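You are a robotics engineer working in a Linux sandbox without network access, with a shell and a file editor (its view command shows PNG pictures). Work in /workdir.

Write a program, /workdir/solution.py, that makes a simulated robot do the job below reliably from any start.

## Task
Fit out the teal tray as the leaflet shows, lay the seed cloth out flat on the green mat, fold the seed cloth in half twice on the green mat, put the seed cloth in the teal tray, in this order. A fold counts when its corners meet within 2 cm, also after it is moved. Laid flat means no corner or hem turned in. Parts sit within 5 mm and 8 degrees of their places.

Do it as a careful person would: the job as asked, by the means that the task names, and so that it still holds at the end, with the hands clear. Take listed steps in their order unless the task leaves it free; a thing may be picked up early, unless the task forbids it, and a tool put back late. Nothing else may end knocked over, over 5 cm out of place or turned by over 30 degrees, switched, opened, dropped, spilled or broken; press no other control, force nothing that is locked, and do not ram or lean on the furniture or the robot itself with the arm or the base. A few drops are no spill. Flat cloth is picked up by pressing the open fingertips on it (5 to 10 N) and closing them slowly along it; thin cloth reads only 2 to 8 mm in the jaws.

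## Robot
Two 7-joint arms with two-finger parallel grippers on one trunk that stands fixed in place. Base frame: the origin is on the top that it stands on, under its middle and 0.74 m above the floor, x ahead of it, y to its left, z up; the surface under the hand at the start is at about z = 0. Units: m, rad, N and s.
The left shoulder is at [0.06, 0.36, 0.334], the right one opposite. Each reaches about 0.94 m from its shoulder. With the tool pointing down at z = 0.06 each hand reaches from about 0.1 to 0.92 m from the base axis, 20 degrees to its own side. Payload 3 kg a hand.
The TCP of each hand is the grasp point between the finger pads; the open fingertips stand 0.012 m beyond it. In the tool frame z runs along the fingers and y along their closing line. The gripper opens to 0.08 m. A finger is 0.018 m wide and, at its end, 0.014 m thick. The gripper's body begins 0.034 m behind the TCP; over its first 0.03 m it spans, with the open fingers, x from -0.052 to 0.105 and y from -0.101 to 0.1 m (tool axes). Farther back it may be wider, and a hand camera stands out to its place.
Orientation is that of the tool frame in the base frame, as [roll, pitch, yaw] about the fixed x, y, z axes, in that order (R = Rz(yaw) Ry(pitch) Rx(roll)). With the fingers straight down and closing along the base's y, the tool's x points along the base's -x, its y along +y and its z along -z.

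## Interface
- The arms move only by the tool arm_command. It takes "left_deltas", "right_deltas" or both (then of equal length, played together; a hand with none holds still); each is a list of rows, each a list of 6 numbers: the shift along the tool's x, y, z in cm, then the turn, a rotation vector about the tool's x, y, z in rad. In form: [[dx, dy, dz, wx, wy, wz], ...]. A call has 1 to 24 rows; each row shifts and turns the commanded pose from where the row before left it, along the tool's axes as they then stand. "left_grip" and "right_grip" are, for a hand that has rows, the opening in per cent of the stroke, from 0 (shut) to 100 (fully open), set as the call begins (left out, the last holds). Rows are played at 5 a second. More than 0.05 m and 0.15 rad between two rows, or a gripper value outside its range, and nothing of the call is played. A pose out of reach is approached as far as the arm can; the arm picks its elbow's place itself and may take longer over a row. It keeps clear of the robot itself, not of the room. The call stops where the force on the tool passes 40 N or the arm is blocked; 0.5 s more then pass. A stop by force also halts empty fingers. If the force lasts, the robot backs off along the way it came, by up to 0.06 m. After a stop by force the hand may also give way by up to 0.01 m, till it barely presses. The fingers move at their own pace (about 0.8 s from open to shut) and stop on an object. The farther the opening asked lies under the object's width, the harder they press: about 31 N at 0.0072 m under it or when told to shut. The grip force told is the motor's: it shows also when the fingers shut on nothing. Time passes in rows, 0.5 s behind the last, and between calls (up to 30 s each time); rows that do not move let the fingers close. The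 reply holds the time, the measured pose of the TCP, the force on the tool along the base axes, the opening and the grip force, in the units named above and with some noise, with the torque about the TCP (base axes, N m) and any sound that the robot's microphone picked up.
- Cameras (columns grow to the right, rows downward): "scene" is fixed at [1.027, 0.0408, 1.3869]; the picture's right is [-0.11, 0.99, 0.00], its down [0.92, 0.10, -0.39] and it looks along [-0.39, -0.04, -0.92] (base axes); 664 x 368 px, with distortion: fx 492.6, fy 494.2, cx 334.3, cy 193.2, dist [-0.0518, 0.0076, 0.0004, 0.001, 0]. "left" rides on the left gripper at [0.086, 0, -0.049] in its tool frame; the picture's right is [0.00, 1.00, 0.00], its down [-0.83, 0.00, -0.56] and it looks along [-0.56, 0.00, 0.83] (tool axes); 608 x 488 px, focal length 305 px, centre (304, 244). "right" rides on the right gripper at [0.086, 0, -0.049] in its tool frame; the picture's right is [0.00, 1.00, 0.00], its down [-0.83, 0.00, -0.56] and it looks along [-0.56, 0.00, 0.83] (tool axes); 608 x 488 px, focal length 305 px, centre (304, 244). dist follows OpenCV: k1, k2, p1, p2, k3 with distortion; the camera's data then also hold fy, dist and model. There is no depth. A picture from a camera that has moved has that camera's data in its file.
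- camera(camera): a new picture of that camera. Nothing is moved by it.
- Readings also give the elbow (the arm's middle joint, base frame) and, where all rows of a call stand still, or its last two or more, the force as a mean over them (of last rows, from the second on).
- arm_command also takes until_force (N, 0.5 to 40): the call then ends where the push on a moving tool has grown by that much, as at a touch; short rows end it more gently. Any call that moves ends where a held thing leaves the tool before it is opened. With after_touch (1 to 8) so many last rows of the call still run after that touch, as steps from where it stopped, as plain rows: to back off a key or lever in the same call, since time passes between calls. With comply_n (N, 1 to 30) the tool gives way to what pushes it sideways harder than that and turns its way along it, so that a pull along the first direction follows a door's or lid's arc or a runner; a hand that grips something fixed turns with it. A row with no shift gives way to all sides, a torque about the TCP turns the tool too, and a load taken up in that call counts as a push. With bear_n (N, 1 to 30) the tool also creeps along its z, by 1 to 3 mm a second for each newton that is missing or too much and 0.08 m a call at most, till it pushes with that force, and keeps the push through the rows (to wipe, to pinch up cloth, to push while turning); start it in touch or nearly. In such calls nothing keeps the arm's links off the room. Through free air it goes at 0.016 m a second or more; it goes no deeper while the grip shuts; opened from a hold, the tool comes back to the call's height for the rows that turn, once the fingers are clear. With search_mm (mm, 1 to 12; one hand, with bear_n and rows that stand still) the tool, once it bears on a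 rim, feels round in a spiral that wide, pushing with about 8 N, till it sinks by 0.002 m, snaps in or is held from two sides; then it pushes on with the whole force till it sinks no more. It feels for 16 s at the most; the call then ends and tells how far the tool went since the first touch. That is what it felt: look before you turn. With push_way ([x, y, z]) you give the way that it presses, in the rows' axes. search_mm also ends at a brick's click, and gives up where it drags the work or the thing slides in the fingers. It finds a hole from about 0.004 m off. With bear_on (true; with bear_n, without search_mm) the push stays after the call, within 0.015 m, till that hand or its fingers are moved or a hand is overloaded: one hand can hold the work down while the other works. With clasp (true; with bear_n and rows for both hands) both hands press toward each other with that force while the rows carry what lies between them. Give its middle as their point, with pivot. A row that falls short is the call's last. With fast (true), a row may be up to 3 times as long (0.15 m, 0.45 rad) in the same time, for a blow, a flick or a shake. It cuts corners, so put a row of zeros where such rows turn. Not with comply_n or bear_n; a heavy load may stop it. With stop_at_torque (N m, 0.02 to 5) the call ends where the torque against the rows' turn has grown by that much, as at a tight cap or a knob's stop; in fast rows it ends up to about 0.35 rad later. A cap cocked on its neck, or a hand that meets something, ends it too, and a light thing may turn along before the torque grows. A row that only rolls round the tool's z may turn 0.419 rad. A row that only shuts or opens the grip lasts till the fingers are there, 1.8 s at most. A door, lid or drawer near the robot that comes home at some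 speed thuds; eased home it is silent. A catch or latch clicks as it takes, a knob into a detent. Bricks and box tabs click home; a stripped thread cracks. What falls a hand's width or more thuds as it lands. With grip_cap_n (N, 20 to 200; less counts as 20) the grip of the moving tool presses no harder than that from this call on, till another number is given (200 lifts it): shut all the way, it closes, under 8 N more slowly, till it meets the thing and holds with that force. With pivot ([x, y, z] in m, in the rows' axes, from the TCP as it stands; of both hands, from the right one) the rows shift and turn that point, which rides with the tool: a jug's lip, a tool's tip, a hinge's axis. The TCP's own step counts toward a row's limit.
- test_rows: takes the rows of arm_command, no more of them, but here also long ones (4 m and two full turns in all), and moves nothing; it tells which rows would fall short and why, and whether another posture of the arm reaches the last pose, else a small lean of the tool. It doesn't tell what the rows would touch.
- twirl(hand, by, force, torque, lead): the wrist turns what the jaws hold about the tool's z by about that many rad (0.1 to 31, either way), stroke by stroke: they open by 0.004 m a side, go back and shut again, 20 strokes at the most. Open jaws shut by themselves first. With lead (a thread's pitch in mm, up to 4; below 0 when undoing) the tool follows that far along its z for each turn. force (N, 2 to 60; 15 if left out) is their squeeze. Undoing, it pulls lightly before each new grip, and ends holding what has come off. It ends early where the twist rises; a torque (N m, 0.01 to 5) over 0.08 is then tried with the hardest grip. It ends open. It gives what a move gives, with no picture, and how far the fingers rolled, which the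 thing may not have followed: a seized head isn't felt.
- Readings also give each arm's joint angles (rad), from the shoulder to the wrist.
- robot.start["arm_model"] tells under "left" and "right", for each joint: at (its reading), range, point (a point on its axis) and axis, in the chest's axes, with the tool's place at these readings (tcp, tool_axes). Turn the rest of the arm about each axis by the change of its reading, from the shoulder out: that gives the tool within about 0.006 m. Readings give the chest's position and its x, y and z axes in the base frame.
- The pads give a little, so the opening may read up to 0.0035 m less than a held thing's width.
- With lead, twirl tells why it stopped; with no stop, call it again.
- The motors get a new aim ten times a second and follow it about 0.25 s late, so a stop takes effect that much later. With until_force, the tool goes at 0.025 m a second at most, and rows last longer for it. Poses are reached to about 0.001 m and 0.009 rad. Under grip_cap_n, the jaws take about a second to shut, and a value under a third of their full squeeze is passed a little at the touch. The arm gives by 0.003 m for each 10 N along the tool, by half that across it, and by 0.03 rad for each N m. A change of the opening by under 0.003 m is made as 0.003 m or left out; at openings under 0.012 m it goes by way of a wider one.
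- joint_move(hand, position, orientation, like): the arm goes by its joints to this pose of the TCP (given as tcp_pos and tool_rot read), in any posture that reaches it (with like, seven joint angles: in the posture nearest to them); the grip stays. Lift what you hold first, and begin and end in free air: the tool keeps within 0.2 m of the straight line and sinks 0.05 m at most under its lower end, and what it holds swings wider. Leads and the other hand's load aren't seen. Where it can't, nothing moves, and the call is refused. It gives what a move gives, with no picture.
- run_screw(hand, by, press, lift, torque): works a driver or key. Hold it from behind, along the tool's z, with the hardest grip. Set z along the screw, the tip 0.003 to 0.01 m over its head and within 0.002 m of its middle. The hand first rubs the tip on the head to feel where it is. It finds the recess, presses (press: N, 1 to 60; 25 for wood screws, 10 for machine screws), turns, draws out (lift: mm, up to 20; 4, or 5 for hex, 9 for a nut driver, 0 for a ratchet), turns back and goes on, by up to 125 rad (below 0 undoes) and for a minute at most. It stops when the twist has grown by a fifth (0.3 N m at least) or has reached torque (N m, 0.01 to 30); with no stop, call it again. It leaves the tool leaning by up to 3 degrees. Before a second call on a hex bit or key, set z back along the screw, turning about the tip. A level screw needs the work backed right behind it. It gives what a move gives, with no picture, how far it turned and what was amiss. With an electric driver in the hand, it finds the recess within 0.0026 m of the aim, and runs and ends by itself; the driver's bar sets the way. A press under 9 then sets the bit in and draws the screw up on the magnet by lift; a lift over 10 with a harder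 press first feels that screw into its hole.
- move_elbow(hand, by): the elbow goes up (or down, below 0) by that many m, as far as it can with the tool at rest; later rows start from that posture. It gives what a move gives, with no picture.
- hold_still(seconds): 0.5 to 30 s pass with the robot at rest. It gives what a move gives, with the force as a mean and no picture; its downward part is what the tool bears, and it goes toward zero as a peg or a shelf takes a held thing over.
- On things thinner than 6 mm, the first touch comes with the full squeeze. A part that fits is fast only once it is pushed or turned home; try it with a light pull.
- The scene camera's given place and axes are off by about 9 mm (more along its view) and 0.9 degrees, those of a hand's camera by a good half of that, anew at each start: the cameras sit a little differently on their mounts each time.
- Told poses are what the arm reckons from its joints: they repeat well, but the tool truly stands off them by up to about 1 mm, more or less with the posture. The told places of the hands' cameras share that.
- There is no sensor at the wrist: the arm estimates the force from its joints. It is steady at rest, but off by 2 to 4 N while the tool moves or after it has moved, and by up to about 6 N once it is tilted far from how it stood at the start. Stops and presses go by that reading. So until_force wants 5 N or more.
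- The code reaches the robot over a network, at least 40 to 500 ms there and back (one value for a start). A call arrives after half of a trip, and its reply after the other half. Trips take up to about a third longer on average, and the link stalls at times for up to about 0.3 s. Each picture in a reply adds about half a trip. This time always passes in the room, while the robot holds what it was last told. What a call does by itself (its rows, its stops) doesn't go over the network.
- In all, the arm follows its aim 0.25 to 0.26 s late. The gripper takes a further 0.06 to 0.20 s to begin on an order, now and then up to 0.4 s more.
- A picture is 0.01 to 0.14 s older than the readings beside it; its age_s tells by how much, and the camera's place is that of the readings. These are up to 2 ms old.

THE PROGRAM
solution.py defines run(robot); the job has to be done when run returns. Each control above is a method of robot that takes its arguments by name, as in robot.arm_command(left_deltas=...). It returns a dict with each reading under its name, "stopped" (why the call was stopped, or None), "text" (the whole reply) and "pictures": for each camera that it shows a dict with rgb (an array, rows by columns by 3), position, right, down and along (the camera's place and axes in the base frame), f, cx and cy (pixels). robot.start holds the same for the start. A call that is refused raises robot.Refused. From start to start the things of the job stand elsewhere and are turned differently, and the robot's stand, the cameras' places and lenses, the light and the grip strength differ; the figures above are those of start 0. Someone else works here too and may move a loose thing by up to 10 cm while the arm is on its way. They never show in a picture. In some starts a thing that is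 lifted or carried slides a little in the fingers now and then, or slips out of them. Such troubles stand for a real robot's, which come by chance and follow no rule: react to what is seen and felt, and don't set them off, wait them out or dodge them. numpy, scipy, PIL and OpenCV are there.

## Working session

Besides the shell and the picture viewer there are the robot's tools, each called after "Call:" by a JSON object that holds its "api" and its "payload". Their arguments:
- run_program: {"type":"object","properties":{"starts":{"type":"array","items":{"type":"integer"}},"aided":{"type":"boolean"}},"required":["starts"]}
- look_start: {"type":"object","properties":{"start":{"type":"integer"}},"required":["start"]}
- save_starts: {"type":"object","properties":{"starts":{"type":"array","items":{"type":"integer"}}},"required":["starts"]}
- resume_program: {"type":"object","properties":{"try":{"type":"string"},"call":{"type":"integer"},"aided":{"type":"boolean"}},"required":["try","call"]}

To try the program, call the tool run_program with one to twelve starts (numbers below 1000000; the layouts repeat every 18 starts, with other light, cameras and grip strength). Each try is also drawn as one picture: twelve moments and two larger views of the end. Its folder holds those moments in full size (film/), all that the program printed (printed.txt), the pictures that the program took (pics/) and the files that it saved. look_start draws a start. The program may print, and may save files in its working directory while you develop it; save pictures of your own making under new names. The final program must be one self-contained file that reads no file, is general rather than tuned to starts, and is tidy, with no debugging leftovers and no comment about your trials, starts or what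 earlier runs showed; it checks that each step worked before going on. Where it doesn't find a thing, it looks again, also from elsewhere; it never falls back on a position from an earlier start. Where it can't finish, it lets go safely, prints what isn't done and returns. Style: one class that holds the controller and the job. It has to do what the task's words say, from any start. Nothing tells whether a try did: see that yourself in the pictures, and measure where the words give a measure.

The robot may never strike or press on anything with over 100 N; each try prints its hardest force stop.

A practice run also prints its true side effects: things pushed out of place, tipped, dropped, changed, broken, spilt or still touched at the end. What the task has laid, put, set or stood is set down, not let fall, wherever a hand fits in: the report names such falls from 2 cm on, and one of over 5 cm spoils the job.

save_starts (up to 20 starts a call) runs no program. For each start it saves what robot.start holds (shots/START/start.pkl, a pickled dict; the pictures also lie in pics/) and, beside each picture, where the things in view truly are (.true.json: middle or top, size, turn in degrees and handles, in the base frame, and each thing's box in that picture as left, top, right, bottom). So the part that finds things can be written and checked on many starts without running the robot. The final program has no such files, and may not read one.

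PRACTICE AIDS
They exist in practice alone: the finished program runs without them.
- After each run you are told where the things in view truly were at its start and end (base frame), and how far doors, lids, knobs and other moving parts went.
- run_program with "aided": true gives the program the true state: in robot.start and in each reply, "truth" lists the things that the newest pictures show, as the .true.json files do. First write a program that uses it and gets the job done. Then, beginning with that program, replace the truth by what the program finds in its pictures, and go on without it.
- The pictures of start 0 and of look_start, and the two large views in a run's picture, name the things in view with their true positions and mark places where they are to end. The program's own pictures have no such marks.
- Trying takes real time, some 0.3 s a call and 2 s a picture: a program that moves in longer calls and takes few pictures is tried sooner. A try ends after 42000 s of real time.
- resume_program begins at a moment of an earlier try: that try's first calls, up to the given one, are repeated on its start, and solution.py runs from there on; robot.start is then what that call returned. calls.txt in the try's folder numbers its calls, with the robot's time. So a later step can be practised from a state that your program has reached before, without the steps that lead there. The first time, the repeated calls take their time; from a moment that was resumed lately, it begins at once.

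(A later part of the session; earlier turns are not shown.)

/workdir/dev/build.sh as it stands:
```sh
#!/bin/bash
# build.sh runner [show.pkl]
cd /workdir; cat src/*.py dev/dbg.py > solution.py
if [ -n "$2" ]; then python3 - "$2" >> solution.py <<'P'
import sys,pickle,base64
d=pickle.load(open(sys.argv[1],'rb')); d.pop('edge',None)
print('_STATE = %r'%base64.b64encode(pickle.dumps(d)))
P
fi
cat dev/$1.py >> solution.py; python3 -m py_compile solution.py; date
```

```bash
cd /workdir && cat src/b_vision.py src/d_cloth_vision.py
```

```text
# ---------------------------------------------------------------- pictures

def make_view(picture, hand, shut=False):
    """A pinhole view: the picture, and its camera's place and axes as the robot tells them."""
    rgb = np.asarray(picture["rgb"], np.float32)
    f, cx, cy = picture["f"], picture["cx"], picture["cy"]
    if picture.get("dist") is not None:
        lens = np.array([[f, 0, cx], [0, picture.get("fy", f), cy], [0, 0, 1.0]])
        ideal = np.array([[f, 0, cx], [0, f, cy], [0, 0, 1.0]])
        rgb = cv2.undistort(rgb, lens, np.asarray(picture["dist"], float), None, ideal)
    axes = Rotation.from_matrix(np.column_stack([picture[k] for k in ("right", "down", "along")]))
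    return SimpleNamespace(hand=hand, shut=shut, rgb=rgb, place=np.asarray(picture["position"], float),
                           axes=axes.as_matrix(), f=f, centre=np.array([cx, cy], float))


def remounted(view, offset):
    """The view with its camera shifted and turned in its own axes."""
    return SimpleNamespace(**{**vars(view), "place": view.place + view.axes @ offset[:3],
                              "axes": view.axes @ Rotation.from_rotvec(offset[3:]).as_matrix()})


def project(view, points):
    local = (np.asarray(points, float) - view.place) @ view.axes
    return view.centre + view.f * local[..., :2] / np.maximum(local[..., 2:], 1e-4)


def on_plane(view, pixels, z=0.0):
    """Where the rays of some pixels meet a level plane."""
    rays = at((np.asarray(pixels, float) - view.centre) / view.f, 1.0) @ view.axes.T
    return view.place + rays * (z - view.place[2]) / np.minimum(rays[..., 2:], -1e-3)


def sample(image, pixels, fill=0.0):
    pixels = np.clip(pixels, -1e4, 1e4).astype(np.float32)
    return cv2.remap(image, pixels[..., 0], pixels[..., 1], cv2.INTER_LINEAR,
                     borderMode=cv2.BORDER_CONSTANT, borderValue=(fill,) * 4)


def chroma(rgb, blur=1.0):
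    """log(G/R) and log(G/B): colour without brightness."""
    logs = np.log(cv2.GaussianBlur(rgb, (0, 0), blur) + 4.0)
    return logs[..., 1] - logs[..., 0], logs[..., 1] - logs[..., 2]


def mat_mask(rgb):
    red, blue = chroma(rgb, 1.5)
    return (red > 0.1) & (red + blue > 0.25) & (red - blue < 0.46)


def finger_mask(view):
    """The part of a hand's picture where its own fingers, wide open or shut, can be."""
    v, u = np.indices(view.rgb.shape[:2])
    across, below = np.abs(u - view.centre[0]) / view.f, (v - view.centre[1]) / view.f
    if view.shut:
        return (below > 0.22) & (across < 0.2 + 0.65 * np.maximum(below - 0.33, 0.0))
    return (across > 0.27) & (below > np.maximum(0.22, 0.22 + 0.75 * (across - 0.65)))


def table_grid(low, high, pitch):
    """The places of the cells of a map of the table."""
    axes = [np.arange(a, b, pitch) for a, b in zip(low, high)]
    return np.stack(np.meshgrid(*axes, indexing="ij"), -1)


def contour_of(mask, grid):
    """The outline of a map's largest patch, in metres, or None."""
    found = cv2.findContours(mask.astype(np.uint8), cv2.RETR_EXTERNAL, cv2.CHAIN_APPROX_NONE)[0]
    if not found:
        return None
    cells = max(found, key=cv2.contourArea)[:, 0]
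    return grid[cells[:, 1], cells[:, 0]]


def area_of(polygon):
    return 0.5 * float(cross(polygon, np.roll(polygon, -1, 0)).sum())


def find_edges(view, image, points, tangents, outward, reach, least):
    """Look across a model's edges for the steepest outward fall of an image (NaN is unseen).

    Returns the pixels found, the edges' normals in the picture and which points found one.
    """
    pixels = project(view, points)
    along = unit(project(view, points + 1e-3 * tangents) - pixels)
    normals = along[:, ::-1] * [1, -1]
    normals *= np.sign(((project(view, points + 1e-3 * outward) - pixels) * normals).sum(1))[:, None]
    steps = np.arange(-reach - 2, reach + 2.01, 0.5)
    line = pixels[:, None] + steps[:, None] * normals[:, None]
    profile = np.mean([sample(image, line + k * along[:, None], np.nan) for k in (-2, -1, 0, 1, 2)], 0)
    seen = np.isfinite(profile).all(1)
    profile = cv2.GaussianBlur(np.nan_to_num(profile), (7, 1), 1.2, borderType=cv2.BORDER_REPLICATE)
    fall = profile[:, :-6] - profile[:, 6:]
    best = fall[:, 1:-1].argmax(1) + 1
    before, peak, after = (fall[np.arange(len(best)), best + k] for k in (-1, 0, 1))
    shift = np.clip(0.5 * (before - after) / np.minimum(before - 2 * peak + after, -1e-9), -1, 1)
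    found = seen & (peak > least) & (peak >= np.maximum(before, after))
    return pixels + (steps[best + 3] + 0.5 * shift)[:, None] * normals, normals, found


def fit_edges(model, guess, images, reaches, least, slack):
    """Fit a model's edges to pictures.

    model(params) lists (view, points, tangents, outward) for each image; slack is how far each
    parameter may well be from the guess. Returns the parameters and the share of edge that fits.
    """
    guess, slack = np.array(guess, float), np.array(slack, float)
    params, share = guess, 0.0
    for reach in reaches:
        hits = [find_edges(view, image, *edges, reach, least)
                for (view, *edges), image in zip(model(params), images)]

        def misses(trial):
            return np.concatenate([((project(view, points) - pixels) * normals).sum(1)[found]
                                   for (view, points, *_), (pixels, normals, found) in zip(model(trial), hits)])

        params = least_squares(lambda trial: np.append(misses(trial), (trial - guess) / slack), params,
                               x_scale=slack, loss="cauchy", f_scale=max(0.5, reach / 4), max_nfev=25).x
        share = np.sum(np.abs(misses(params)) < 1.2) / sum(len(found) for *_, found in hits)
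    return params, share


def hide_fingers(view, image):
    return np.where(finger_mask(view), np.nan, image).astype(np.float32)


# ---------------------------------------------------------------- the mat and the cameras' mounts

def locate_mat(views):
    """The mat's middle, turn and size, roughly, or None."""
    grid = table_grid((0.15, -0.6), (0.9, 0.6), 0.003)
    green = np.any([sample(mat_mask(v.rgb).astype(np.float32), project(v, at(grid, 0.0))) > 0.5 for v in views], 0)
    edge = contour_of(cv2.morphologyEx(green.astype(np.uint8), cv2.MORPH_OPEN, np.ones((7, 7))), grid)
    if edge is None or abs(area_of(edge)) < 0.06:
        return None
    centre, size, degrees = cv2.minAreaRect(edge.astype(np.float32))
    return np.array([*centre, wrap(np.radians(degrees), np.pi / 2), np.mean(size)])


def calibrate(views, mat):
    """Find the mat and how each hand's camera truly sits, from views of the mat's edges."""
    gains = {}
    for hand in HANDS:
        green = np.vstack([v.rgb[mat_mask(v.rgb)] for v in views if v.hand == hand])
        logs = np.log(np.median(green, 0) + 4.0)
        red, blue = logs[1] - logs[[0, 2]] - MAT_CHROMA
        gains[hand] = np.exp([red, 0.0, blue]).astype(np.float32)
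    images = []
    for view in views:
        rgb = view.rgb * gains[view.hand]
        red, blue = chroma(rgb)
        greenness = (rgb[..., 1] - 0.5 * (rgb[..., 0] + rgb[..., 2])) / np.median(rgb[mat_mask(rgb)][:, 1])
        other = cv2.dilate(((red > 0.5) | (red < -0.13)).astype(np.uint8), np.ones((3, 3))) > 0
        images.append(hide_fingers(view, np.where(other, np.nan, greenness)))

    def model(params):
        edges = outline(rectangle(params[12:14], params[14], params[15], params[16]), 40, 0.01)
        mounts = dict(zip(HANDS, params[:12].reshape(2, 6)))
        return [(remounted(view, mounts[view.hand]), *edges) for view in views]

    params, share = fit_edges(model, [0.0] * 12 + [*mat, mat[3]], images, (16, 8, 3, 2), 0.05,
                              ([0.006] * 3 + [0.012] * 3) * 2 + [0.05] * 5)
    mounts = dict(zip(HANDS, params[:12].reshape(2, 6)))
    return gains, mounts, np.append(params[12:15], params[15:].mean()), share


# ---------------------------------------------------------------- the cloth

def pale_mask(rgb):
    """Cream cloth and paper, as against the grey table, the mat, wood and the tray."""
    red, blue = chroma(rgb, 1.0)
    bright = cv2.GaussianBlur(rgb, (0, 0), 1.0).min(-1) > 232
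    return (bright | ((blue - red > 0.07) & (blue - red < 0.34))) & (red < 0.08)


def locate_leaflet(views, mat):
    """The line of the leaflet's foot, as its outward normal and its distance along that, or None."""
    grid = table_grid(mat[:2] + [-0.36, -0.26], mat[:2] + [-0.08, 0.26], 0.002)
    falls = []
    for view in views:
        light = hide_fingers(view, np.log(cv2.GaussianBlur(view.rgb[..., 0], (0, 0), 1.0) + 4))
        light = sample(light, project(view, at(grid, 0.0)), np.nan)
        falls.append(np.clip((light[:-4] - light[4:]) / 0.15, -1, 1))
    fall = np.nan_to_num(np.fmin.reduce(falls))
    points = grid[2:-2]
    off_mat_edge = np.abs((points - mat[:2]) @ way(mat[2]) + mat[3] / 2) > 0.007
    points, fall = points[(fall > 0.3) & off_mat_edge], fall[(fall > 0.3) & off_mat_edge]
    lines = []
    for angle in np.radians(np.arange(-35, 35.1, 0.5)):
        votes = np.convolve(np.histogram(points @ way(angle), 250, (0.1, 0.6), weights=fall)[0], np.ones(4), "same")
        lines.append((votes.max(), angle, 0.104 + 0.002 * votes.argmax()))
    votes, angle, depth = max(lines)
    return SimpleNamespace(normal=way(angle), depth=depth) if votes > 200 else None


def cloth_outline(views, mat, leaflet, beyond=None):
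    """The outline of the cloth on the table, anticlockwise in 2 mm steps, or None.

    With beyond, a point and a direction, only the part that lies ahead of that point counts.
    """
    grid = table_grid(mat[:2] - [0.26, 0.32], mat[:2] + [0.22, 0.32], 0.001)
    on_mat = np.abs((grid - mat[:2]) @ turned(mat[2])[:2, :2]).max(-1) < mat[3] / 2 - 0.003
    maps = []
    for view in views:
        pixels = project(view, at(grid, 0.002))
        smooth = cv2.GaussianBlur(view.rgb, (0, 0), 0.7)
        redness = hide_fingers(view, (smooth[..., 0] + 4) / (smooth[..., 1] + 4))
        over_mat = np.clip((sample(redness, pixels, np.nan) - 0.80) / 0.24, 0, 1)
        over_table = sample(hide_fingers(view, pale_mask(view.rgb)), pixels, np.nan)
        maps.append(np.where(on_mat, over_mat, over_table))
    maps = np.array(maps)
    cloth = (np.nan_to_num(maps, nan=1.0).min(0) > 0.5) & np.isfinite(maps).any(0)
    if leaflet is not None:
        cloth &= grid @ leaflet.normal > leaflet.depth + 0.004
    if beyond is not None:
        cloth &= (grid - beyond[0]) @ beyond[1] > 0
    cloth = cv2.morphologyEx(cloth.astype(np.uint8), cv2.MORPH_CLOSE, np.ones((3, 3)))
    cloth = cv2.morphologyEx(cloth, cv2.MORPH_OPEN, np.ones((4, 4)), anchor=(1, 1))
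    count, labels = cv2.connectedComponents(cloth)
    if count < 2:
        return None
    edge = contour_of(labels == 1 + np.bincount(labels[on_mat], minlength=count)[1:].argmax(), grid)
    if abs(area_of(edge)) < 0.002:
        return None
    edge = edge if area_of(edge) > 0 else edge[::-1]
    edge = np.mean([np.roll(edge, k, 0) for k in (-1, 0, 1)], 0)
    run = np.append(0, np.cumsum(np.linalg.norm(np.roll(edge, -1, 0) - edge, axis=1)))
    steps = np.linspace(0, run[-1], round(run[-1] / 0.002), endpoint=False)
    return np.column_stack([np.interp(steps, run, np.append(edge[:, k], edge[0, k])) for k in (0, 1)])


def inner_angles(edge, span):
    ahead, behind = np.roll(edge, -span, 0) - edge, np.roll(edge, span, 0) - edge
    return np.degrees(np.arctan2(cross(ahead, behind), (ahead * behind).sum(1)) % (2 * np.pi))


def cloth_tips(edge):
    """The outline's pointed places, each with how much it looks like a free corner of the cloth."""
    fine, coarse = inner_angles(edge, 8), inner_angles(edge, 17)
    mean = 0.6 * fine + 0.4 * coarse
    lowest = np.min([np.roll(mean, k) for k in range(-9, 10)], 0)
    tips = []
    for k in np.flatnonzero((mean <= lowest) & (mean < 158)):
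        inward = unit(unit(edge[(k + 14) % len(edge)] - edge[k]) + unit(edge[k - 14] - edge[k]))
        square = np.exp(-((fine[k] - 96) / 16) ** 2 - ((coarse[k] - 92) / 13) ** 2)
        sharp = 0.45 / (1 + np.exp((min(fine[k], coarse[k]) - 100) / 8))
        tips.append(SimpleNamespace(index=k, point=edge[k], inward=inward, angle=mean[k],
                                    corner=max(square, sharp, 0.03)))
    return tips


def hem_between(edge, a, b):
    """How far the outline strays from the straight line between two of its tips."""
    if (b.index - a.index) % len(edge) > len(edge) / 2:
        a, b = b, a
    part = np.roll(edge, -a.index, 0)[:(b.index - a.index) % len(edge) + 1]
    return np.abs(cross(unit(b.point - a.point), part - a.point)).max()




def four_corners(edge):
    """The corners of a roughly rectangular outline, anticlockwise."""
    turn = np.radians(cv2.minAreaRect(edge.astype(np.float32))[2])
    return np.array([edge[np.argmax(edge @ way(turn + (k + 0.5) * np.pi / 2))] for k in range(4)])


def shape_of(edge):
    """An outline as a quadrangle: its sides, its bluntest corner and its deepest dent."""
    corners = four_corners(edge)
    sides = np.roll(corners, -1, 0) - corners
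    inside = np.min([cross(unit(side), edge - corner) for corner, side in zip(corners, sides)], 0)
    angles = inner_angles(edge, 8)[[np.argmin(np.linalg.norm(edge - corner, axis=1)) for corner in corners]]
    return SimpleNamespace(corners=corners, sides=np.linalg.norm(sides, axis=1), bluntest=angles.max(),
                           dent=inside.max(), bulge=-inside.min(), area=area_of(edge) / CLOTH ** 2)


def lies_flat(edge):
    shape = shape_of(edge)
    return shape.area > 0.94 and shape.sides.min() > 0.94 * CLOTH and shape.bluntest < 120 and shape.dent < 0.012


def end_of(corners, direction):
    """The two corners that lie farthest in a direction, the left one first."""
    pair = corners[np.argsort(corners @ direction)[2:]]
    return pair[np.argsort(-pair @ left_of(direction))]


def chord(edge, point, direction):
    """How far the cloth reaches from a point of its outline, up to 6 cm."""
    polygon = edge.astype(np.float32)
    return next((d for d in np.arange(0.008, 0.06, 0.002)
                 if cv2.pointPolygonTest(polygon, tuple(map(float, point + d * direction)), False) < 0), 0.06)


def pair_worth(edge, a, b, held):
    """How much stretching the cloth between two tips promises, given where it was last let go.

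    The best is two neighbouring corners, the next best a corner and a far point of its hem. The
    tip that trailed last is a corner, and the line to it from a single held point a diagonal.
    """
    span = np.linalg.norm(a.point - b.point)
    if not 0.13 < span < 1.07 * CLOTH:
        return 0.0
    corner, was_held, aside = [a.corner, b.corner], [False, False], 1.0
    if len(held):
        away = np.linalg.norm(edge - held[0], axis=1) if len(held) == 1 else np.abs(cross(unit(held[0] - held[1]), edge - held[1]))
        for k, tip in enumerate((a, b)):
            trailing = np.clip(1 - (away.max() - away[tip.index]) / 0.06, 0, 1)
            was_held[k] = away[tip.index] < 0.045
            corner[k] = 0.6 * corner[k] if was_held[k] else max(corner[k], 0.9 * trailing * (tip.angle < 125))
        if len(held) == 1:
            axis = unit(edge[away.argmax()] - held[0])
            aside = np.clip(max(abs(cross(axis, tip.point - held[0])) for tip in (a, b)) / 0.08, 0.1, 1)
    straight = np.exp(-(hem_between(edge, a, b) / 0.018) ** 2)
    neighbours = corner[0] * corner[1] * np.exp(-((span - CLOTH) / 0.05) ** 2)
    worth = min(span / CLOTH, 1) * (0.25 + max(corner)) * (0.55 + 0.45 * straight) + neighbours + 0.3 * min(corner)
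    return worth * aside * (0.3 if all(was_held) else 1.0)
```

```bash
cd /workdir && dev/build.sh r_cloth
```

```text
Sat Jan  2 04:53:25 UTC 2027
```

Call:
{"api": "run_program", "payload": {"starts": [0,1,3,4,5,7,9,10], "aided": true}}

```text
start 0: the program ran to its end; ended at 234 s after 144 calls; force stops 0; side effects: none; picture: runs/015_start0/film.png
truly, at the start (base frame, m): teal tray middle [0.513, 0.325, 0.016], turned 94.0 degrees; bamboo lath middle [0.463, -0.451, 0.012], turned 130.0 degrees; bamboo lath middle [0.539, -0.345, 0.022], turned 89.0 degrees; bamboo lath middle [0.54, -0.291, 0.022], turned 89.0 degrees; bamboo lath middle [0.484, -0.207, 0.01], turned -92.0 degrees; seed cloth middle [0.461, -0.041, 0.025], its own corners [[0.562, -0.03, 0.008], [0.491, -0.025, 0.001], [0.372, -0.034, 0.001], [0.482, -0.079, 0.03]], 14% lying open; green mat top [0.51, 0.005, 0.0], turned 90.0 degrees; teal tray top [0.519, 0.325, 0.016], turned 94.0 degrees; parts board middle [0.51, -0.318, 0.014], turned 89.0 degrees; leaflet middle [0.202, 0.034, 0.133], turned 77.0 degrees
truly, at the end (base frame, m): teal tray middle [0.513, 0.325, 0.016], turned 94.0 degrees; bamboo lath middle [0.463, -0.451, 0.012], turned 130.0 degrees; bamboo lath middle [0.539, -0.345, 0.022], turned 89.0 degrees; bamboo lath middle [0.54, -0.291, 0.022], turned 89.0 degrees; bamboo lath middle [0.484, -0.207, 0.01], turned -92.0 degrees; white seed label middle [0.371, -0.285, 0.049], turned 89.0 degrees; seed cloth middle [0.574, -0.001, 0.002], its own corners [[0.691, 0.157, 0.012], [0.435, 0.138, 0.022], [0.42, -0.161, 0.001], [0.674, -0.151, 0.003]], 89% lying open; green mat top [0.51, 0.005, 0.0], turned 90.0 degrees; teal tray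 top [0.519, 0.325, 0.016], turned 94.0 degrees; parts board middle [0.51, -0.318, 0.014], turned 89.0 degrees
the cloth would not lie flat

start 1: the program ran to its end; ended at 271 s after 140 calls; force stops 0; side effects: none; picture: runs/015_start1/film.png
truly, at the start (base frame, m): teal tray middle [0.537, 0.33, 0.016], turned 84.0 degrees; bamboo lath middle [0.475, -0.436, 0.006], turned -90.0 degrees; bamboo lath middle [0.56, -0.337, 0.022], turned 90.0 degrees; bamboo lath middle [0.56, -0.283, 0.022], turned 90.0 degrees; bamboo lath middle [0.457, -0.2, 0.01], turned 90.0 degrees; white seed label middle [0.391, -0.28, 0.049], turned 90.0 degrees; seed cloth middle [0.449, -0.056, 0.022], its own corners [[0.538, -0.081, 0.011], [0.474, -0.035, 0.001], [0.375, -0.03, 0.001], [0.477, -0.103, 0.001]], 15% lying open; green mat top [0.51, 0.005, 0.0], turned 90.0 degrees; teal tray top [0.544, 0.33, 0.016], turned 84.0 degrees; parts board middle [0.53, -0.31, 0.014], turned 90.0 degrees
truly, at the end (base frame, m): teal tray middle [0.537, 0.33, 0.016], turned 84.0 degrees; bamboo lath middle [0.475, -0.436, 0.006], turned -90.0 degrees; bamboo lath middle [0.56, -0.337, 0.022], turned 90.0 degrees; bamboo lath middle [0.56, -0.283, 0.022], turned 90.0 degrees; bamboo lath middle [0.465, -0.174, 0.01], turned 77.0 degrees; white seed label middle [0.391, -0.28, 0.049], turned 90.0 degrees; seed cloth middle [0.569, 0.019, 0.002], its own corners [[0.747, 0.146, 0.015], [0.443, 0.192, 0.011], [0.391, -0.113, 0.001], [0.698, -0.144, 0.002]], 97% lying open; green mat top [0.51, 0.005, 0.0], turned 90.0 degrees; teal tray top [0.544, 0.33, 0.016], turned 84.0 degrees; leaflet middle [0.187, -0.035, 0.133], turned 99.0 degrees; parts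 board middle [0.53, -0.31, 0.014], turned 90.0 degrees
the cloth would not lie flat

start 3: the program ran to its end; ended at 180 s after 115 calls; force stops 0; side effects: none; picture: runs/015_start3/film.png
truly, at the start (base frame, m): teal tray middle [0.552, 0.326, 0.016], turned 78.0 degrees; bamboo lath middle [0.406, -0.376, 0.018], turned 65.0 degrees; bamboo lath middle [0.549, -0.34, 0.022], turned 79.0 degrees; bamboo lath middle [0.559, -0.287, 0.022], turned 79.0 degrees; bamboo lath middle [0.586, -0.208, 0.015], turned -88.0 degrees; white seed label middle [0.393, -0.252, 0.049], turned 79.0 degrees; seed cloth middle [0.453, -0.013, 0.026], its own corners [[0.55, 0.013, 0.021], [0.487, 0.009, 0.001], [0.355, -0.012, 0.001], [0.481, -0.047, 0.016]], 15% lying open; green mat top [0.51, 0.005, 0.0], turned 90.0 degrees; teal tray top [0.559, 0.324, 0.016], turned 78.0 degrees; parts board middle [0.524, -0.308, 0.014], turned 79.0 degrees
truly, at the end (base frame, m): teal tray middle [0.552, 0.326, 0.016], turned 78.0 degrees; bamboo lath middle [0.386, -0.359, 0.017], turned 70.0 degrees; bamboo lath middle [0.525, -0.308, 0.022], turned 85.0 degrees; bamboo lath middle [0.529, -0.254, 0.022], turned 85.0 degrees; bamboo lath middle [0.565, -0.179, 0.015], turned -84.0 degrees; white seed label middle [0.365, -0.235, 0.049], turned 84.0 degrees; seed cloth middle [0.521, 0.372, 0.027], its own corners [[0.604, 0.236, 0.006], [0.423, 0.364, 0.014], [0.419, 0.358, 0.018], [0.606, 0.261, 0.013]], 24% lying open; green mat top [0.51, 0.005, 0.0], turned 90.0 degrees; teal tray top [0.559, 0.324, 0.016], turned 78.0 degrees; parts board middle [0.499, -0.281, 0.014], turned 84.0 degrees

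start 4: the program ran to its end; ended at 246 s after 135 calls; force stops 4, the hardest at 69 N; side effects: none; picture: runs/015_start4/film.png
truly, at the start (base frame, m): teal tray middle [0.522, 0.372, 0.016], turned 94.0 degrees; bamboo lath middle [0.356, -0.233, 0.006], turned 4.0 degrees; bamboo lath middle [0.56, -0.287, 0.022], turned 90.0 degrees; bamboo lath middle [0.56, -0.233, 0.022], turned 90.0 degrees; bamboo lath middle [0.577, -0.146, 0.012], turned 175.0 degrees; white seed label middle [0.391, -0.23, 0.049], turned 90.0 degrees; seed cloth middle [0.447, 0.104, 0.026], its own corners [[0.55, 0.122, 0.013], [0.466, 0.117, 0.001], [0.357, 0.12, 0.001], [0.464, 0.063, 0.04]], 15% lying open; green mat top [0.51, 0.055, 0.0], turned 90.0 degrees; teal tray top [0.528, 0.372, 0.016], turned 94.0 degrees; parts board middle [0.53, -0.26, 0.014], turned 90.0 degrees
truly, at the end (base frame, m): teal tray middle [0.556, 0.013, 0.016], turned 87.0 degrees; bamboo lath middle [0.356, -0.233, 0.006], turned 4.0 degrees; bamboo lath middle [0.56, -0.287, 0.022], turned 90.0 degrees; bamboo lath middle [0.56, -0.233, 0.022], turned 90.0 degrees; bamboo lath middle [0.578, -0.151, 0.012], turned 92.0 degrees; white seed label middle [0.391, -0.23, 0.049], turned 90.0 degrees; seed cloth middle [0.503, 0.404, 0.009], its own corners [[0.475, 0.555, 0.006], [0.46, 0.545, 0.001], [0.644, 0.31, 0.003], [0.608, 0.285, 0.032]], 35% lying open; green mat top [0.51, 0.055, 0.0], turned 90.0 degrees; teal tray top [0.563, 0.013, 0.016], turned 87.0 degrees; parts board middle [0.53, -0.26, 0.014], turned 90.0 degrees

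start 5: the program ran to its end; ended at 250 s after 150 calls; force stops 0; side effects: none; picture: runs/015_start5/film.png
truly, at the start (base frame, m): teal tray middle [0.509, 0.225, 0.016], turned 83.0 degrees; bamboo lath middle [0.424, -0.535, 0.011], turned 61.0 degrees; bamboo lath middle [0.519, -0.441, 0.022], turned 84.0 degrees; bamboo lath middle [0.525, -0.387, 0.022], turned 84.0 degrees; bamboo lath middle [0.422, -0.312, 0.019], turned -98.0 degrees; white seed label middle [0.357, -0.366, 0.049], turned 84.0 degrees; seed cloth middle [0.474, -0.092, 0.021], its own corners [[0.575, -0.084, 0.012], [0.502, -0.07, 0.001], [0.387, -0.08, 0.001], [0.489, -0.13, 0.001]], 17% lying open; green mat top [0.51, -0.095, 0.0], turned 90.0 degrees; teal tray top [0.515, 0.224, 0.016], turned 83.0 degrees; parts board middle [0.492, -0.411, 0.014], turned 84.0 degrees
truly, at the end (base frame, m): teal tray middle [0.574, 0.298, 0.016], turned 85.0 degrees; bamboo lath middle [0.519, -0.441, 0.022], turned 84.0 degrees; bamboo lath middle [0.525, -0.387, 0.022], turned 84.0 degrees; seed cloth middle [0.557, -0.097, 0.002], its own corners [[0.403, -0.259, 0.001], [0.398, 0.047, 0.004], [0.71, 0.065, 0.009], [0.706, -0.238, 0.009]], 100% lying open; green mat top [0.51, -0.095, 0.0], turned 90.0 degrees; teal tray top [0.581, 0.298, 0.016], turned 85.0 degrees; parts board middle [0.492, -0.411, 0.014], turned 84.0 degrees
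the cloth would not lie flat

start 7: the program ran to its end; ended at 249 s after 154 calls; force stops 0; side effects: none; picture: runs/015_start7/film.png
truly, at the start (base frame, m): teal tray middle [0.508, 0.233, 0.016], turned 88.0 degrees; bamboo lath middle [0.456, -0.515, 0.018], turned 108.0 degrees; bamboo lath middle [0.548, -0.435, 0.022], turned 89.0 degrees; bamboo lath middle [0.549, -0.381, 0.022], turned 89.0 degrees; bamboo lath middle [0.512, -0.314, 0.022], turned 94.0 degrees; white seed label middle [0.381, -0.374, 0.049], turned 89.0 degrees; seed cloth middle [0.515, -0.073, 0.024], its own corners [[0.618, -0.055, 0.026], [0.548, -0.05, 0.001], [0.447, -0.044, 0.001], [0.551, -0.106, 0.001]], 15% lying open; green mat top [0.51, -0.095, 0.0], turned 90.0 degrees; teal tray top [0.515, 0.232, 0.016], turned 88.0 degrees; parts board middle [0.519, -0.408, 0.014], turned 89.0 degrees; leaflet middle [0.195, -0.077, 0.133], turned 90.0 degrees
truly, at the end (base frame, m): teal tray middle [0.508, 0.233, 0.016], turned 88.0 degrees; bamboo lath middle [0.456, -0.515, 0.018], turned 108.0 degrees; bamboo lath middle [0.548, -0.435, 0.022], turned 89.0 degrees; bamboo lath middle [0.549, -0.381, 0.022], turned 89.0 degrees; bamboo lath middle [0.512, -0.314, 0.022], turned 94.0 degrees; white seed label middle [0.381, -0.374, 0.049], turned 89.0 degrees; seed cloth middle [0.468, 0.258, 0.022], its own corners [[0.563, 0.149, 0.024], [0.571, 0.159, 0.005], [0.439, 0.268, 0.017], [0.37, 0.241, 0.003]], 30% lying open; green mat top [0.51, -0.095, 0.0], turned 90.0 degrees; teal tray top [0.515, 0.232, 0.016], turned 88.0 degrees; parts board middle [0.519, -0.408, 0.014], turned 89.0 degrees

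start 9: the program ran to its end; ended at 251 s after 143 calls; force stops 0; side effects: none; picture: runs/015_start9/film.png
truly, at the start (base frame, m): teal tray middle [0.514, 0.329, 0.016], turned 95.0 degrees; bamboo lath middle [0.581, -0.47, 0.011], turned -138.0 degrees; bamboo lath middle [0.539, -0.342, 0.022], turned 90.0 degrees; bamboo lath middle [0.539, -0.288, 0.022], turned 90.0 degrees; bamboo lath middle [0.509, -0.213, 0.016], turned 76.0 degrees; white seed label middle [0.37, -0.286, 0.049], turned 90.0 degrees; seed cloth middle [0.452, -0.017, 0.021], its own corners [[0.558, -0.043, 0.018], [0.473, -0.025, 0.001], [0.359, -0.014, 0.001], [0.484, -0.042, 0.034]], 17% lying open; green mat top [0.51, 0.005, 0.0], turned 90.0 degrees; teal tray top [0.521, 0.33, 0.016], turned 95.0 degrees; parts board middle [0.509, -0.315, 0.014], turned 90.0 degrees; leaflet middle [0.163, -0.013, 0.133], turned 91.0 degrees
truly, at the end (base frame, m): teal tray middle [0.514, 0.329, 0.016], turned 95.0 degrees; bamboo lath middle [0.539, -0.342, 0.022], turned 90.0 degrees; bamboo lath middle [0.539, -0.288, 0.022], turned 90.0 degrees; bamboo lath middle [0.509, -0.213, 0.016], turned 76.0 degrees; white seed label middle [0.37, -0.286, 0.049], turned 90.0 degrees; seed cloth middle [0.568, -0.012, 0.002], its own corners [[0.697, 0.154, 0.021], [0.408, 0.125, 0.021], [0.423, -0.181, 0.001], [0.725, -0.141, 0.022]], 98% lying open; green mat top [0.51, 0.005, 0.0], turned 90.0 degrees; teal tray top [0.521, 0.33, 0.016], turned 95.0 degrees; parts board middle [0.509, -0.315, 0.014], turned 90.0 degrees
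the cloth would not lie flat

start 10: the program ran to its end; ended at 222 s after 130 calls; force stops 0; side effects: none; picture: runs/015_start10/film.png
truly, at the start (base frame, m): teal tray middle [0.533, 0.38, 0.016], turned 90.0 degrees; bamboo lath middle [0.497, -0.38, 0.006], turned -90.0 degrees; bamboo lath middle [0.56, -0.287, 0.022], turned 90.0 degrees; bamboo lath middle [0.56, -0.233, 0.022], turned 90.0 degrees; bamboo lath middle [0.326, -0.303, 0.006], turned -13.0 degrees; white seed label middle [0.391, -0.23, 0.049], turned 90.0 degrees; seed cloth middle [0.478, 0.079, 0.027], its own corners [[0.579, 0.058, 0.011], [0.503, 0.089, 0.001], [0.398, 0.093, 0.001], [0.481, 0.034, 0.029]], 14% lying open; teal tray top [0.54, 0.38, 0.016], turned 90.0 degrees; parts board middle [0.53, -0.26, 0.014], turned 90.0 degrees
truly, at the end (base frame, m): teal tray middle [0.533, 0.38, 0.016], turned 90.0 degrees; bamboo lath middle [0.497, -0.38, 0.006], turned -90.0 degrees; bamboo lath middle [0.56, -0.287, 0.022], turned 90.0 degrees; bamboo lath middle [0.56, -0.233, 0.022], turned 90.0 degrees; bamboo lath middle [0.326, -0.303, 0.006], turned -13.0 degrees; white seed label middle [0.391, -0.23, 0.049], turned 90.0 degrees; seed cloth middle [0.546, 0.385, 0.02], its own corners [[0.608, 0.301, 0.051], [0.62, 0.321, 0.015], [0.609, 0.318, 0.037], [0.61, 0.305, 0.041]], 20% lying open; green mat top [0.51, 0.055, 0.0], turned 90.0 degrees; teal tray top [0.54, 0.38, 0.016], turned 90.0 degrees; parts board middle [0.53, -0.26, 0.014], turned 90.0 degrees
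```

```bash
cd /workdir && cat dev/mont.py && python3 dev/mont.py v/a.png 5 0.75 runs/015_start0/show_*.png runs/015_start1/show_*.png && grep -v snap runs/015_start0/log.txt | grep -v corners | cut -c1-120 | head -80
```

```text
import sys,cv2,numpy as np
out=sys.argv[1]; cols=int(sys.argv[2]); sc=float(sys.argv[3])
ims=[]
for f in sys.argv[4:]:
    i=cv2.imread(f)
    i=cv2.resize(i,None,fx=sc,fy=sc,interpolation=cv2.INTER_CUBIC if sc>1 else cv2.INTER_AREA)
    cv2.putText(i,'/'.join(f.split('/')[-3:]).replace('/pics','').replace('.png',''),(3,14),0,0.5,(0,0,255),1)
    ims.append(i)
H=max(i.shape[0] for i in ims);W=max(i.shape[1] for i in ims)
rows=(len(ims)+cols-1)//cols
M=np.zeros((rows*H,cols*W,3),np.uint8)
for k,i in enumerate(ims): M[k//cols*H:k//cols*H+i.shape[0],k%cols*W:k%cols*W+i.shape[1]]=i
cv2.imwrite(out,M)
   shape [166.  48. 180.  43.] blunt 111 dent 3 bulge 32
show 1  area 0.12 open 0.14
  15.8 pressed   l [528 -29  17] F[0 1 4] w44.1 g1 | r [ 459 -375  301] F[1 0 1] w79.9 g0 |  rt48
  17.2 pinch     l [512 -15  17] F[1 0 9] w6.4 g7 | r [ 459 -375  301] F[1 0 1] w79.9 g0 |  rt60
  18.7 lifted    l [511 -14  25] F[ 1  0 -1] w2.9 g31 | r [ 459 -375  300] F[1 0 1] w79.9 g0 |  rt70
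   shape [376.  25. 377.  70.] blunt 132 dent 32 bulge 108
show 2  area 0.36 open 0.39
  40.5 pressed   l [631  15  14] F[0 1 6] w44.1 g0 | r [393 -24  14] F[ 0 -2  3] w43.8 g0 |  rt183
  41.8 pinch     l [622  34  14] F[0 0 7] w2.9 g31 | r [390  -2  14] F[-1 -1  8] w0.0 g24 |  rt192
  42.8 lifted    l [621  34  21] F[0 1 0] w2.9 g31 | r [389  -3  23] F[ 0 -2  0] w0.0 g24 |  rt200
   shape [377.  27. 376.  66.] blunt 137 dent 30 bulge 96
show 3  area 0.36 open 0.39
  54.7 pressed   l [632  39  14] F[0 2 6] w44.0 g0 | r [385 -24  14] F[ 0 -1  4] w44.0 g0 |  rt235
  56.6 pinch     l [623  59  14] F[0 0 8] w3.1 g31 | r [407 -28  14] F[-2 -1  8] w2.2 g32 |  rt251
  57.6 lifted    l [621  60  22] F[ 0  0 -2] w3.1 g31 | r [406 -29  22] F[ 0 -1  0] w2.2 g31 |  rt260
  60.7 up        l [390 123 396] F[ 0  0 -1] w3.1 g31 | r [ 388 -110  398] F[ 0 -1 -1] w2.2 g31 |  rt288
  62.7 stretched l [390 147 396] F[ 0 -3 -1] w3.1 g31 | r [ 389 -134  398] F[0 3 0] w2.2 g31 | stopped in row 4 (left ha
  70.8 laid      l [679 146  26] F[ 0 -2  1] w3.1 g31 | r [ 676 -131   22] F[-1  2  0] w2.2 g31 |  rt368
   shape [276. 278. 267. 276.] blunt 124 dent 15 bulge 39
show 4  area 0.85 open 0.87
  82.9 pressed   l [481 184  14] F[0 0 1] w44.0 g0 | r [425 -52  13] F[ 0 -1  3] w43.7 g0 |  rt406
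  84.3 pinch     l [502 182  14] F[-3  1  7] w9.0 g31 | r [446 -56  14] F[-3  0  8] w2.5 g31 |  rt415
  85.2 lifted    l [502 182  22] F[ 0  1 -1] w9.1 g31 | r [446 -57  22] F[0 0 0] w2.5 g31 |  rt420
  88.8 up        l [391 125 396] F[ 0  1 -1] w9.5 g31 | r [ 391 -120  397] F[0 2 0] w2.5 g31 |  rt440
  90.1 stretched l [392 134 396] F[ 1 -3  0] w9.5 g30 | r [ 391 -128  397] F[0 2 2] w2.5 g31 | stopped in row 2 (left ha
  98.9 laid      l [676 131  25] F[-1  0  0] w9.5 g31 | r [ 677 -125   23] F[-2  0  0] w2.5 g31 |  rt503
 103.6 smoothed  l [724 134  22] F[-1  0  2] w30.4 g0 | r [ 725 -124   22] F[-1  0  2] w30.4 g0 |  rt529
   shape [310. 277. 310. 302.] blunt 141 dent 2 bulge 25
show 5  area 0.98 open 0.97
 113.7 pressed   l [408 102  14] F[0 1 2] w44.0 g0 | r [ 405 -133   14] F[0 0 3] w43.5 g0 |  rt550
 115.1 pinch     l [430 101  14] F[-2  1  6] w0.0 g24 | r [ 427 -131   14] F[-3  0  9] w2.5 g30 |  rt559
 116.1 lifted    l [429 102  23] F[ 2 -1 -1] w0.0 g24 | r [ 427 -132   22] F[-3  1  0] w2.5 g30 |  rt566
   shape [300. 299. 302. 271.] blunt 142 dent 2 bulge 27
show 6  area 0.95 open 0.94
 126.9 pressed   l [417  96  13] F[0 1 4] w43.8 g0 | r [ 414 -131   14] F[ 0 -1  4] w44.0 g0 |  rt601
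 128.2 pinch     l [438  92  14] F[-4  1  8] w2.7 g30 | r [ 436 -128   14] F[-2  2  8] w2.5 g31 |  rt610
 129.2 lifted    l [438  92  22] F[ 0  0 -1] w2.7 g30 | r [ 435 -129   23] F[ 1  0 -1] w2.4 g31 |  rt617
 131.8 up        l [391 114 397] F[ 1  0 -1] w2.7 g30 | r [ 390 -107  398] F[1 1 0] w2.4 g31 |  rt633
 132.9 stretched l [392 118 398] F[ 1 -2  1] w2.7 g30 | r [ 391 -110  398] F[0 2 1] w2.5 g31 | stopped in row 2 (right h
 141.8 laid      l [679 118  24] F[-1 -1  0] w2.7 g30 | r [ 678 -108   26] F[-2  1  1] w2.5 g30 |  rt706
   shape [293. 310. 310. 291.] blunt 141 dent 0 bulge 12
show 7  area 0.98 open 0.98
 151.9 pressed   l [417 169  16] F[ 0 -1  2] w45.6 g0 | r [ 409 -106   14] F[0 0 2] w44.0 g0 |  rt740
 153.3 pinch     l [418 168  14] F[ 0 -1  6] w2.2 g31 | r [ 431 -105   14] F[-2  2  7] w2.5 g30 |  rt749
 154.2 lifted    l [417 169  23] F[ 0 -3  0] w2.2 g31 | r [ 431 -106   22] F[-1  1 -1] w2.5 g30 |  rt756
 157.8 up        l [390 140 398] F[ 1  0 -1] w2.2 g31 | r [ 391 -132  396] F[0 0 0] w2.5 g30 |  rt780
 158.8 stretched l [390 142 398] F[-1 -3  0] w2.2 g31 | r [ 391 -134  396] F[-2  2  0] w2.5 g30 | stopped in row 2 (righ
 167.0 laid      l [675 141  22] F[-2 -2  2] w2.2 g32 | r [ 677 -133   25] F[-2  2  0] w2.5 g30 |  rt847
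   shape [298. 306. 301. 288.] blunt 171 dent 3 bulge 15
show 8  area 0.97 open 0.96
 178.0 pressed   l [431 124  14] F[0 0 1] w44.0 g0 | r [ 411 -118   14] F[0 0 1] w43.5 g0 |  rt883
 179.9 pinch     l [453 120  14] F[0 2 4] w2.5 g30 | r [ 433 -121   14] F[-2 -1  7] w2.4 g31 |  rt893
 180.9 lifted    l [452 120  24] F[ 0  0 -1] w2.5 g31 | r [ 432 -120   23] F[ 0 -1  0] w2.4 g30 |  rt900
 184.4 up        l [390 126 398] F[ 0  0 -1] w2.5 g31 | r [ 391 -117  398] F[0 0 0] w2.4 g31 |  rt922
 185.5 stretched l [391 130 398] F[-1 -3  0] w2.4 g31 | r [ 392 -121  398] F[0 3 2] w2.4 g31 | stopped in row 2 (left ha
 196.0 laid      l [675 128  23] F[ 1 -1  1] w2.4 g31 | r [ 675 -119   23] F[-3  1  0] w2.4 g31 |  rt995
 200.7 smoothed  l [722 126  22] F[-2  0  2] w30.4 g0 | r [ 722 -119   22] F[-1  0  2] w30.2 g0 |  rt1023
   shape [308. 295. 299. 291.] blunt 123 dent 1 bulge 10
show 9  area 0.94 open 0.93
 211.5 pressed   l [429 168  14] F[0 1 2] w44.0 g0 | r [ 424 -102   13] F[-1 -1  2] w44.0 g0 |  rt1055
 212.9 pinch     l [452 168  16] F[-3  0 10] w9.8 g31 | r [ 446 -103   14] F[-2 -1  8] w2.5 g31 |  rt1066
 213.9 lifted    l [452 168  25] F[ 0 -1  1] w4.2 g31 | r [ 445 -104   23] F[-1 -1 -1] w2.5 g31 |  rt1072
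 217.4 up        l [390 139 397] F[ 0 -1  0] w4.2 g31 | r [ 388 -130  397] F[ 0  0 -1] w2.5 g31 |  rt1101
 218.6 stretched l [391 143 397] F[ 0 -3  1] w4.2 g31 | r [ 388 -136  397] F[0 4 0] w2.5 g32 | stopped in row 2 (left ha
 226.7 laid      l [676 142  24] F[-1 -2  4] w4.3 g31 | r [ 677 -133   24] F[-1  1  1] w2.5 g32 |  rt1167
 231.6 smoothed  l [723 143  22] F[-2  0  4] w30.2 g0 | r [ 724 -134   22] F[-1 -1  1] w29.5 g0 |  rt1190
TROUBLE the cloth would not lie flat
```

View /workdir/v/a.png

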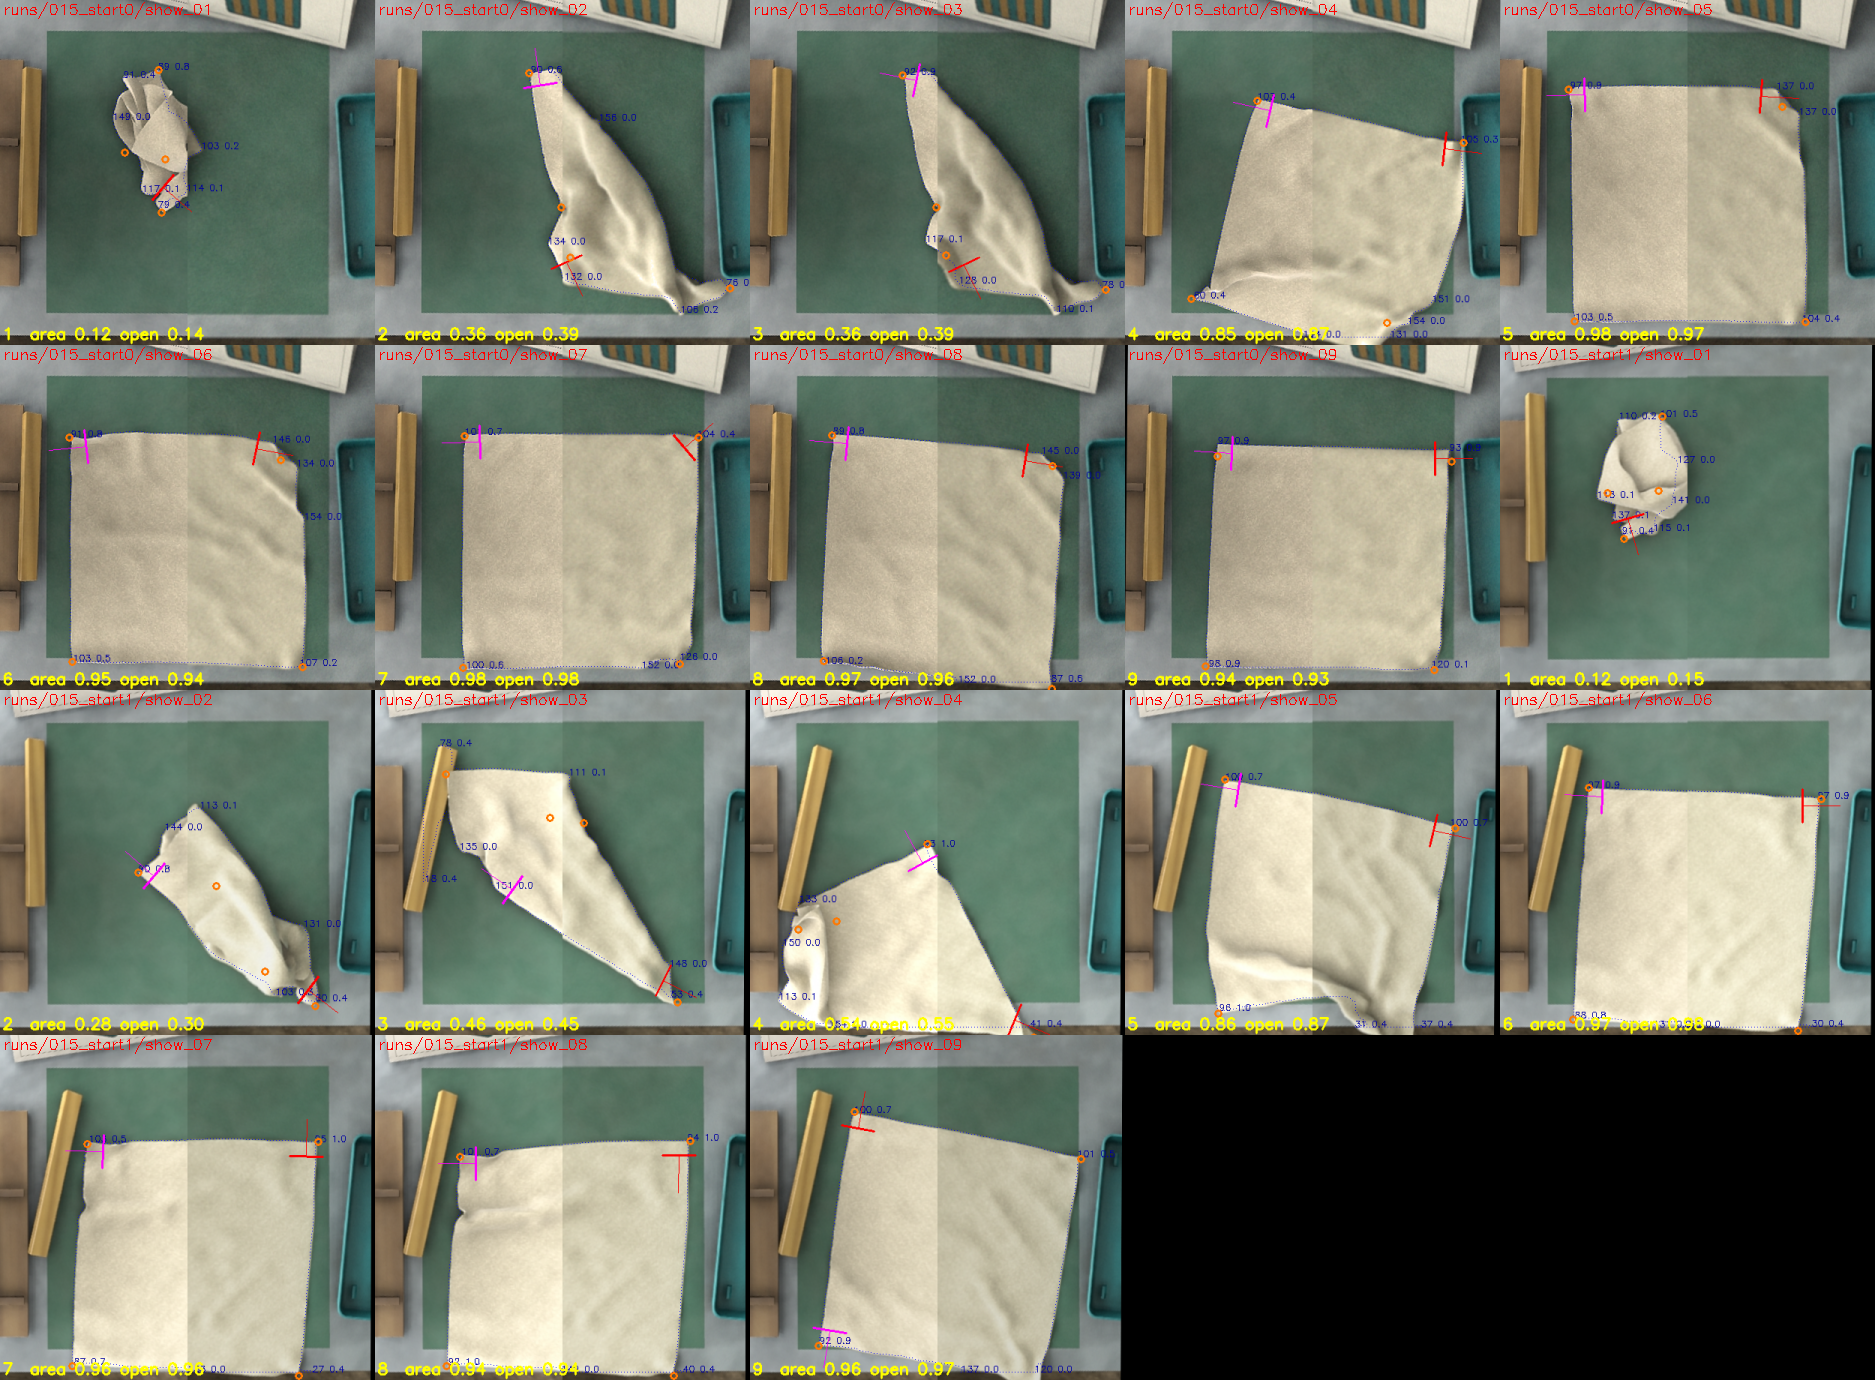

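```bash
cd /workdir && python3 dev/mont.py v/a.png 6 0.65 runs/015_start3/show_*.png runs/015_start4/show_*.png runs/015_start5/show_*.png; python3 dev/mont.py v/b.png 6 0.65 runs/015_start7/show_*.png runs/015_start9/show_*.png runs/015_start10/show_*.png; grep -h "stopped\|TROUBLE\|slip" runs/015_start4/log.txt | cut -c1-200; grep -n "stop" runs/015_start4/calls.txt | cut -c1-250 | head -20
```

```text
  75.3 stretched l [389 201 396] F[-2 -3  0] w2.9 g37 | r [389 -91 397] F[0 3 1] w2.4 g37 | stopped in row 5 (left hand): the force on the tool changed by as much as was asked; the commanded pose now 
 106.8 stretched l [388 201 397] F[-2 -3  1] w2.6 g38 | r [389 -87 396] F[1 3 3] w2.4 g37 | stopped in row 3 (left hand): the force on the tool changed by as much as was asked; the commanded pose now 
 188.9 pinch     l [468 189  25] F[-1 -1  0] w27.6 g1 | r [ 460 -325  299] F[2 1 1] w79.7 g0 | stopped in row 3 (left hand): the force on the tool passed its limit at 69 N (the readings are from after
 206.9 smoothed  l [ 483 -103   33] F[-3  5 21] w29.5 g0 | r [ 460 -325  299] F[2 1 1] w79.7 g0 | stopped in row 2 (left hand): the force on the tool passed its limit at 51 N (the readings are from af
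```

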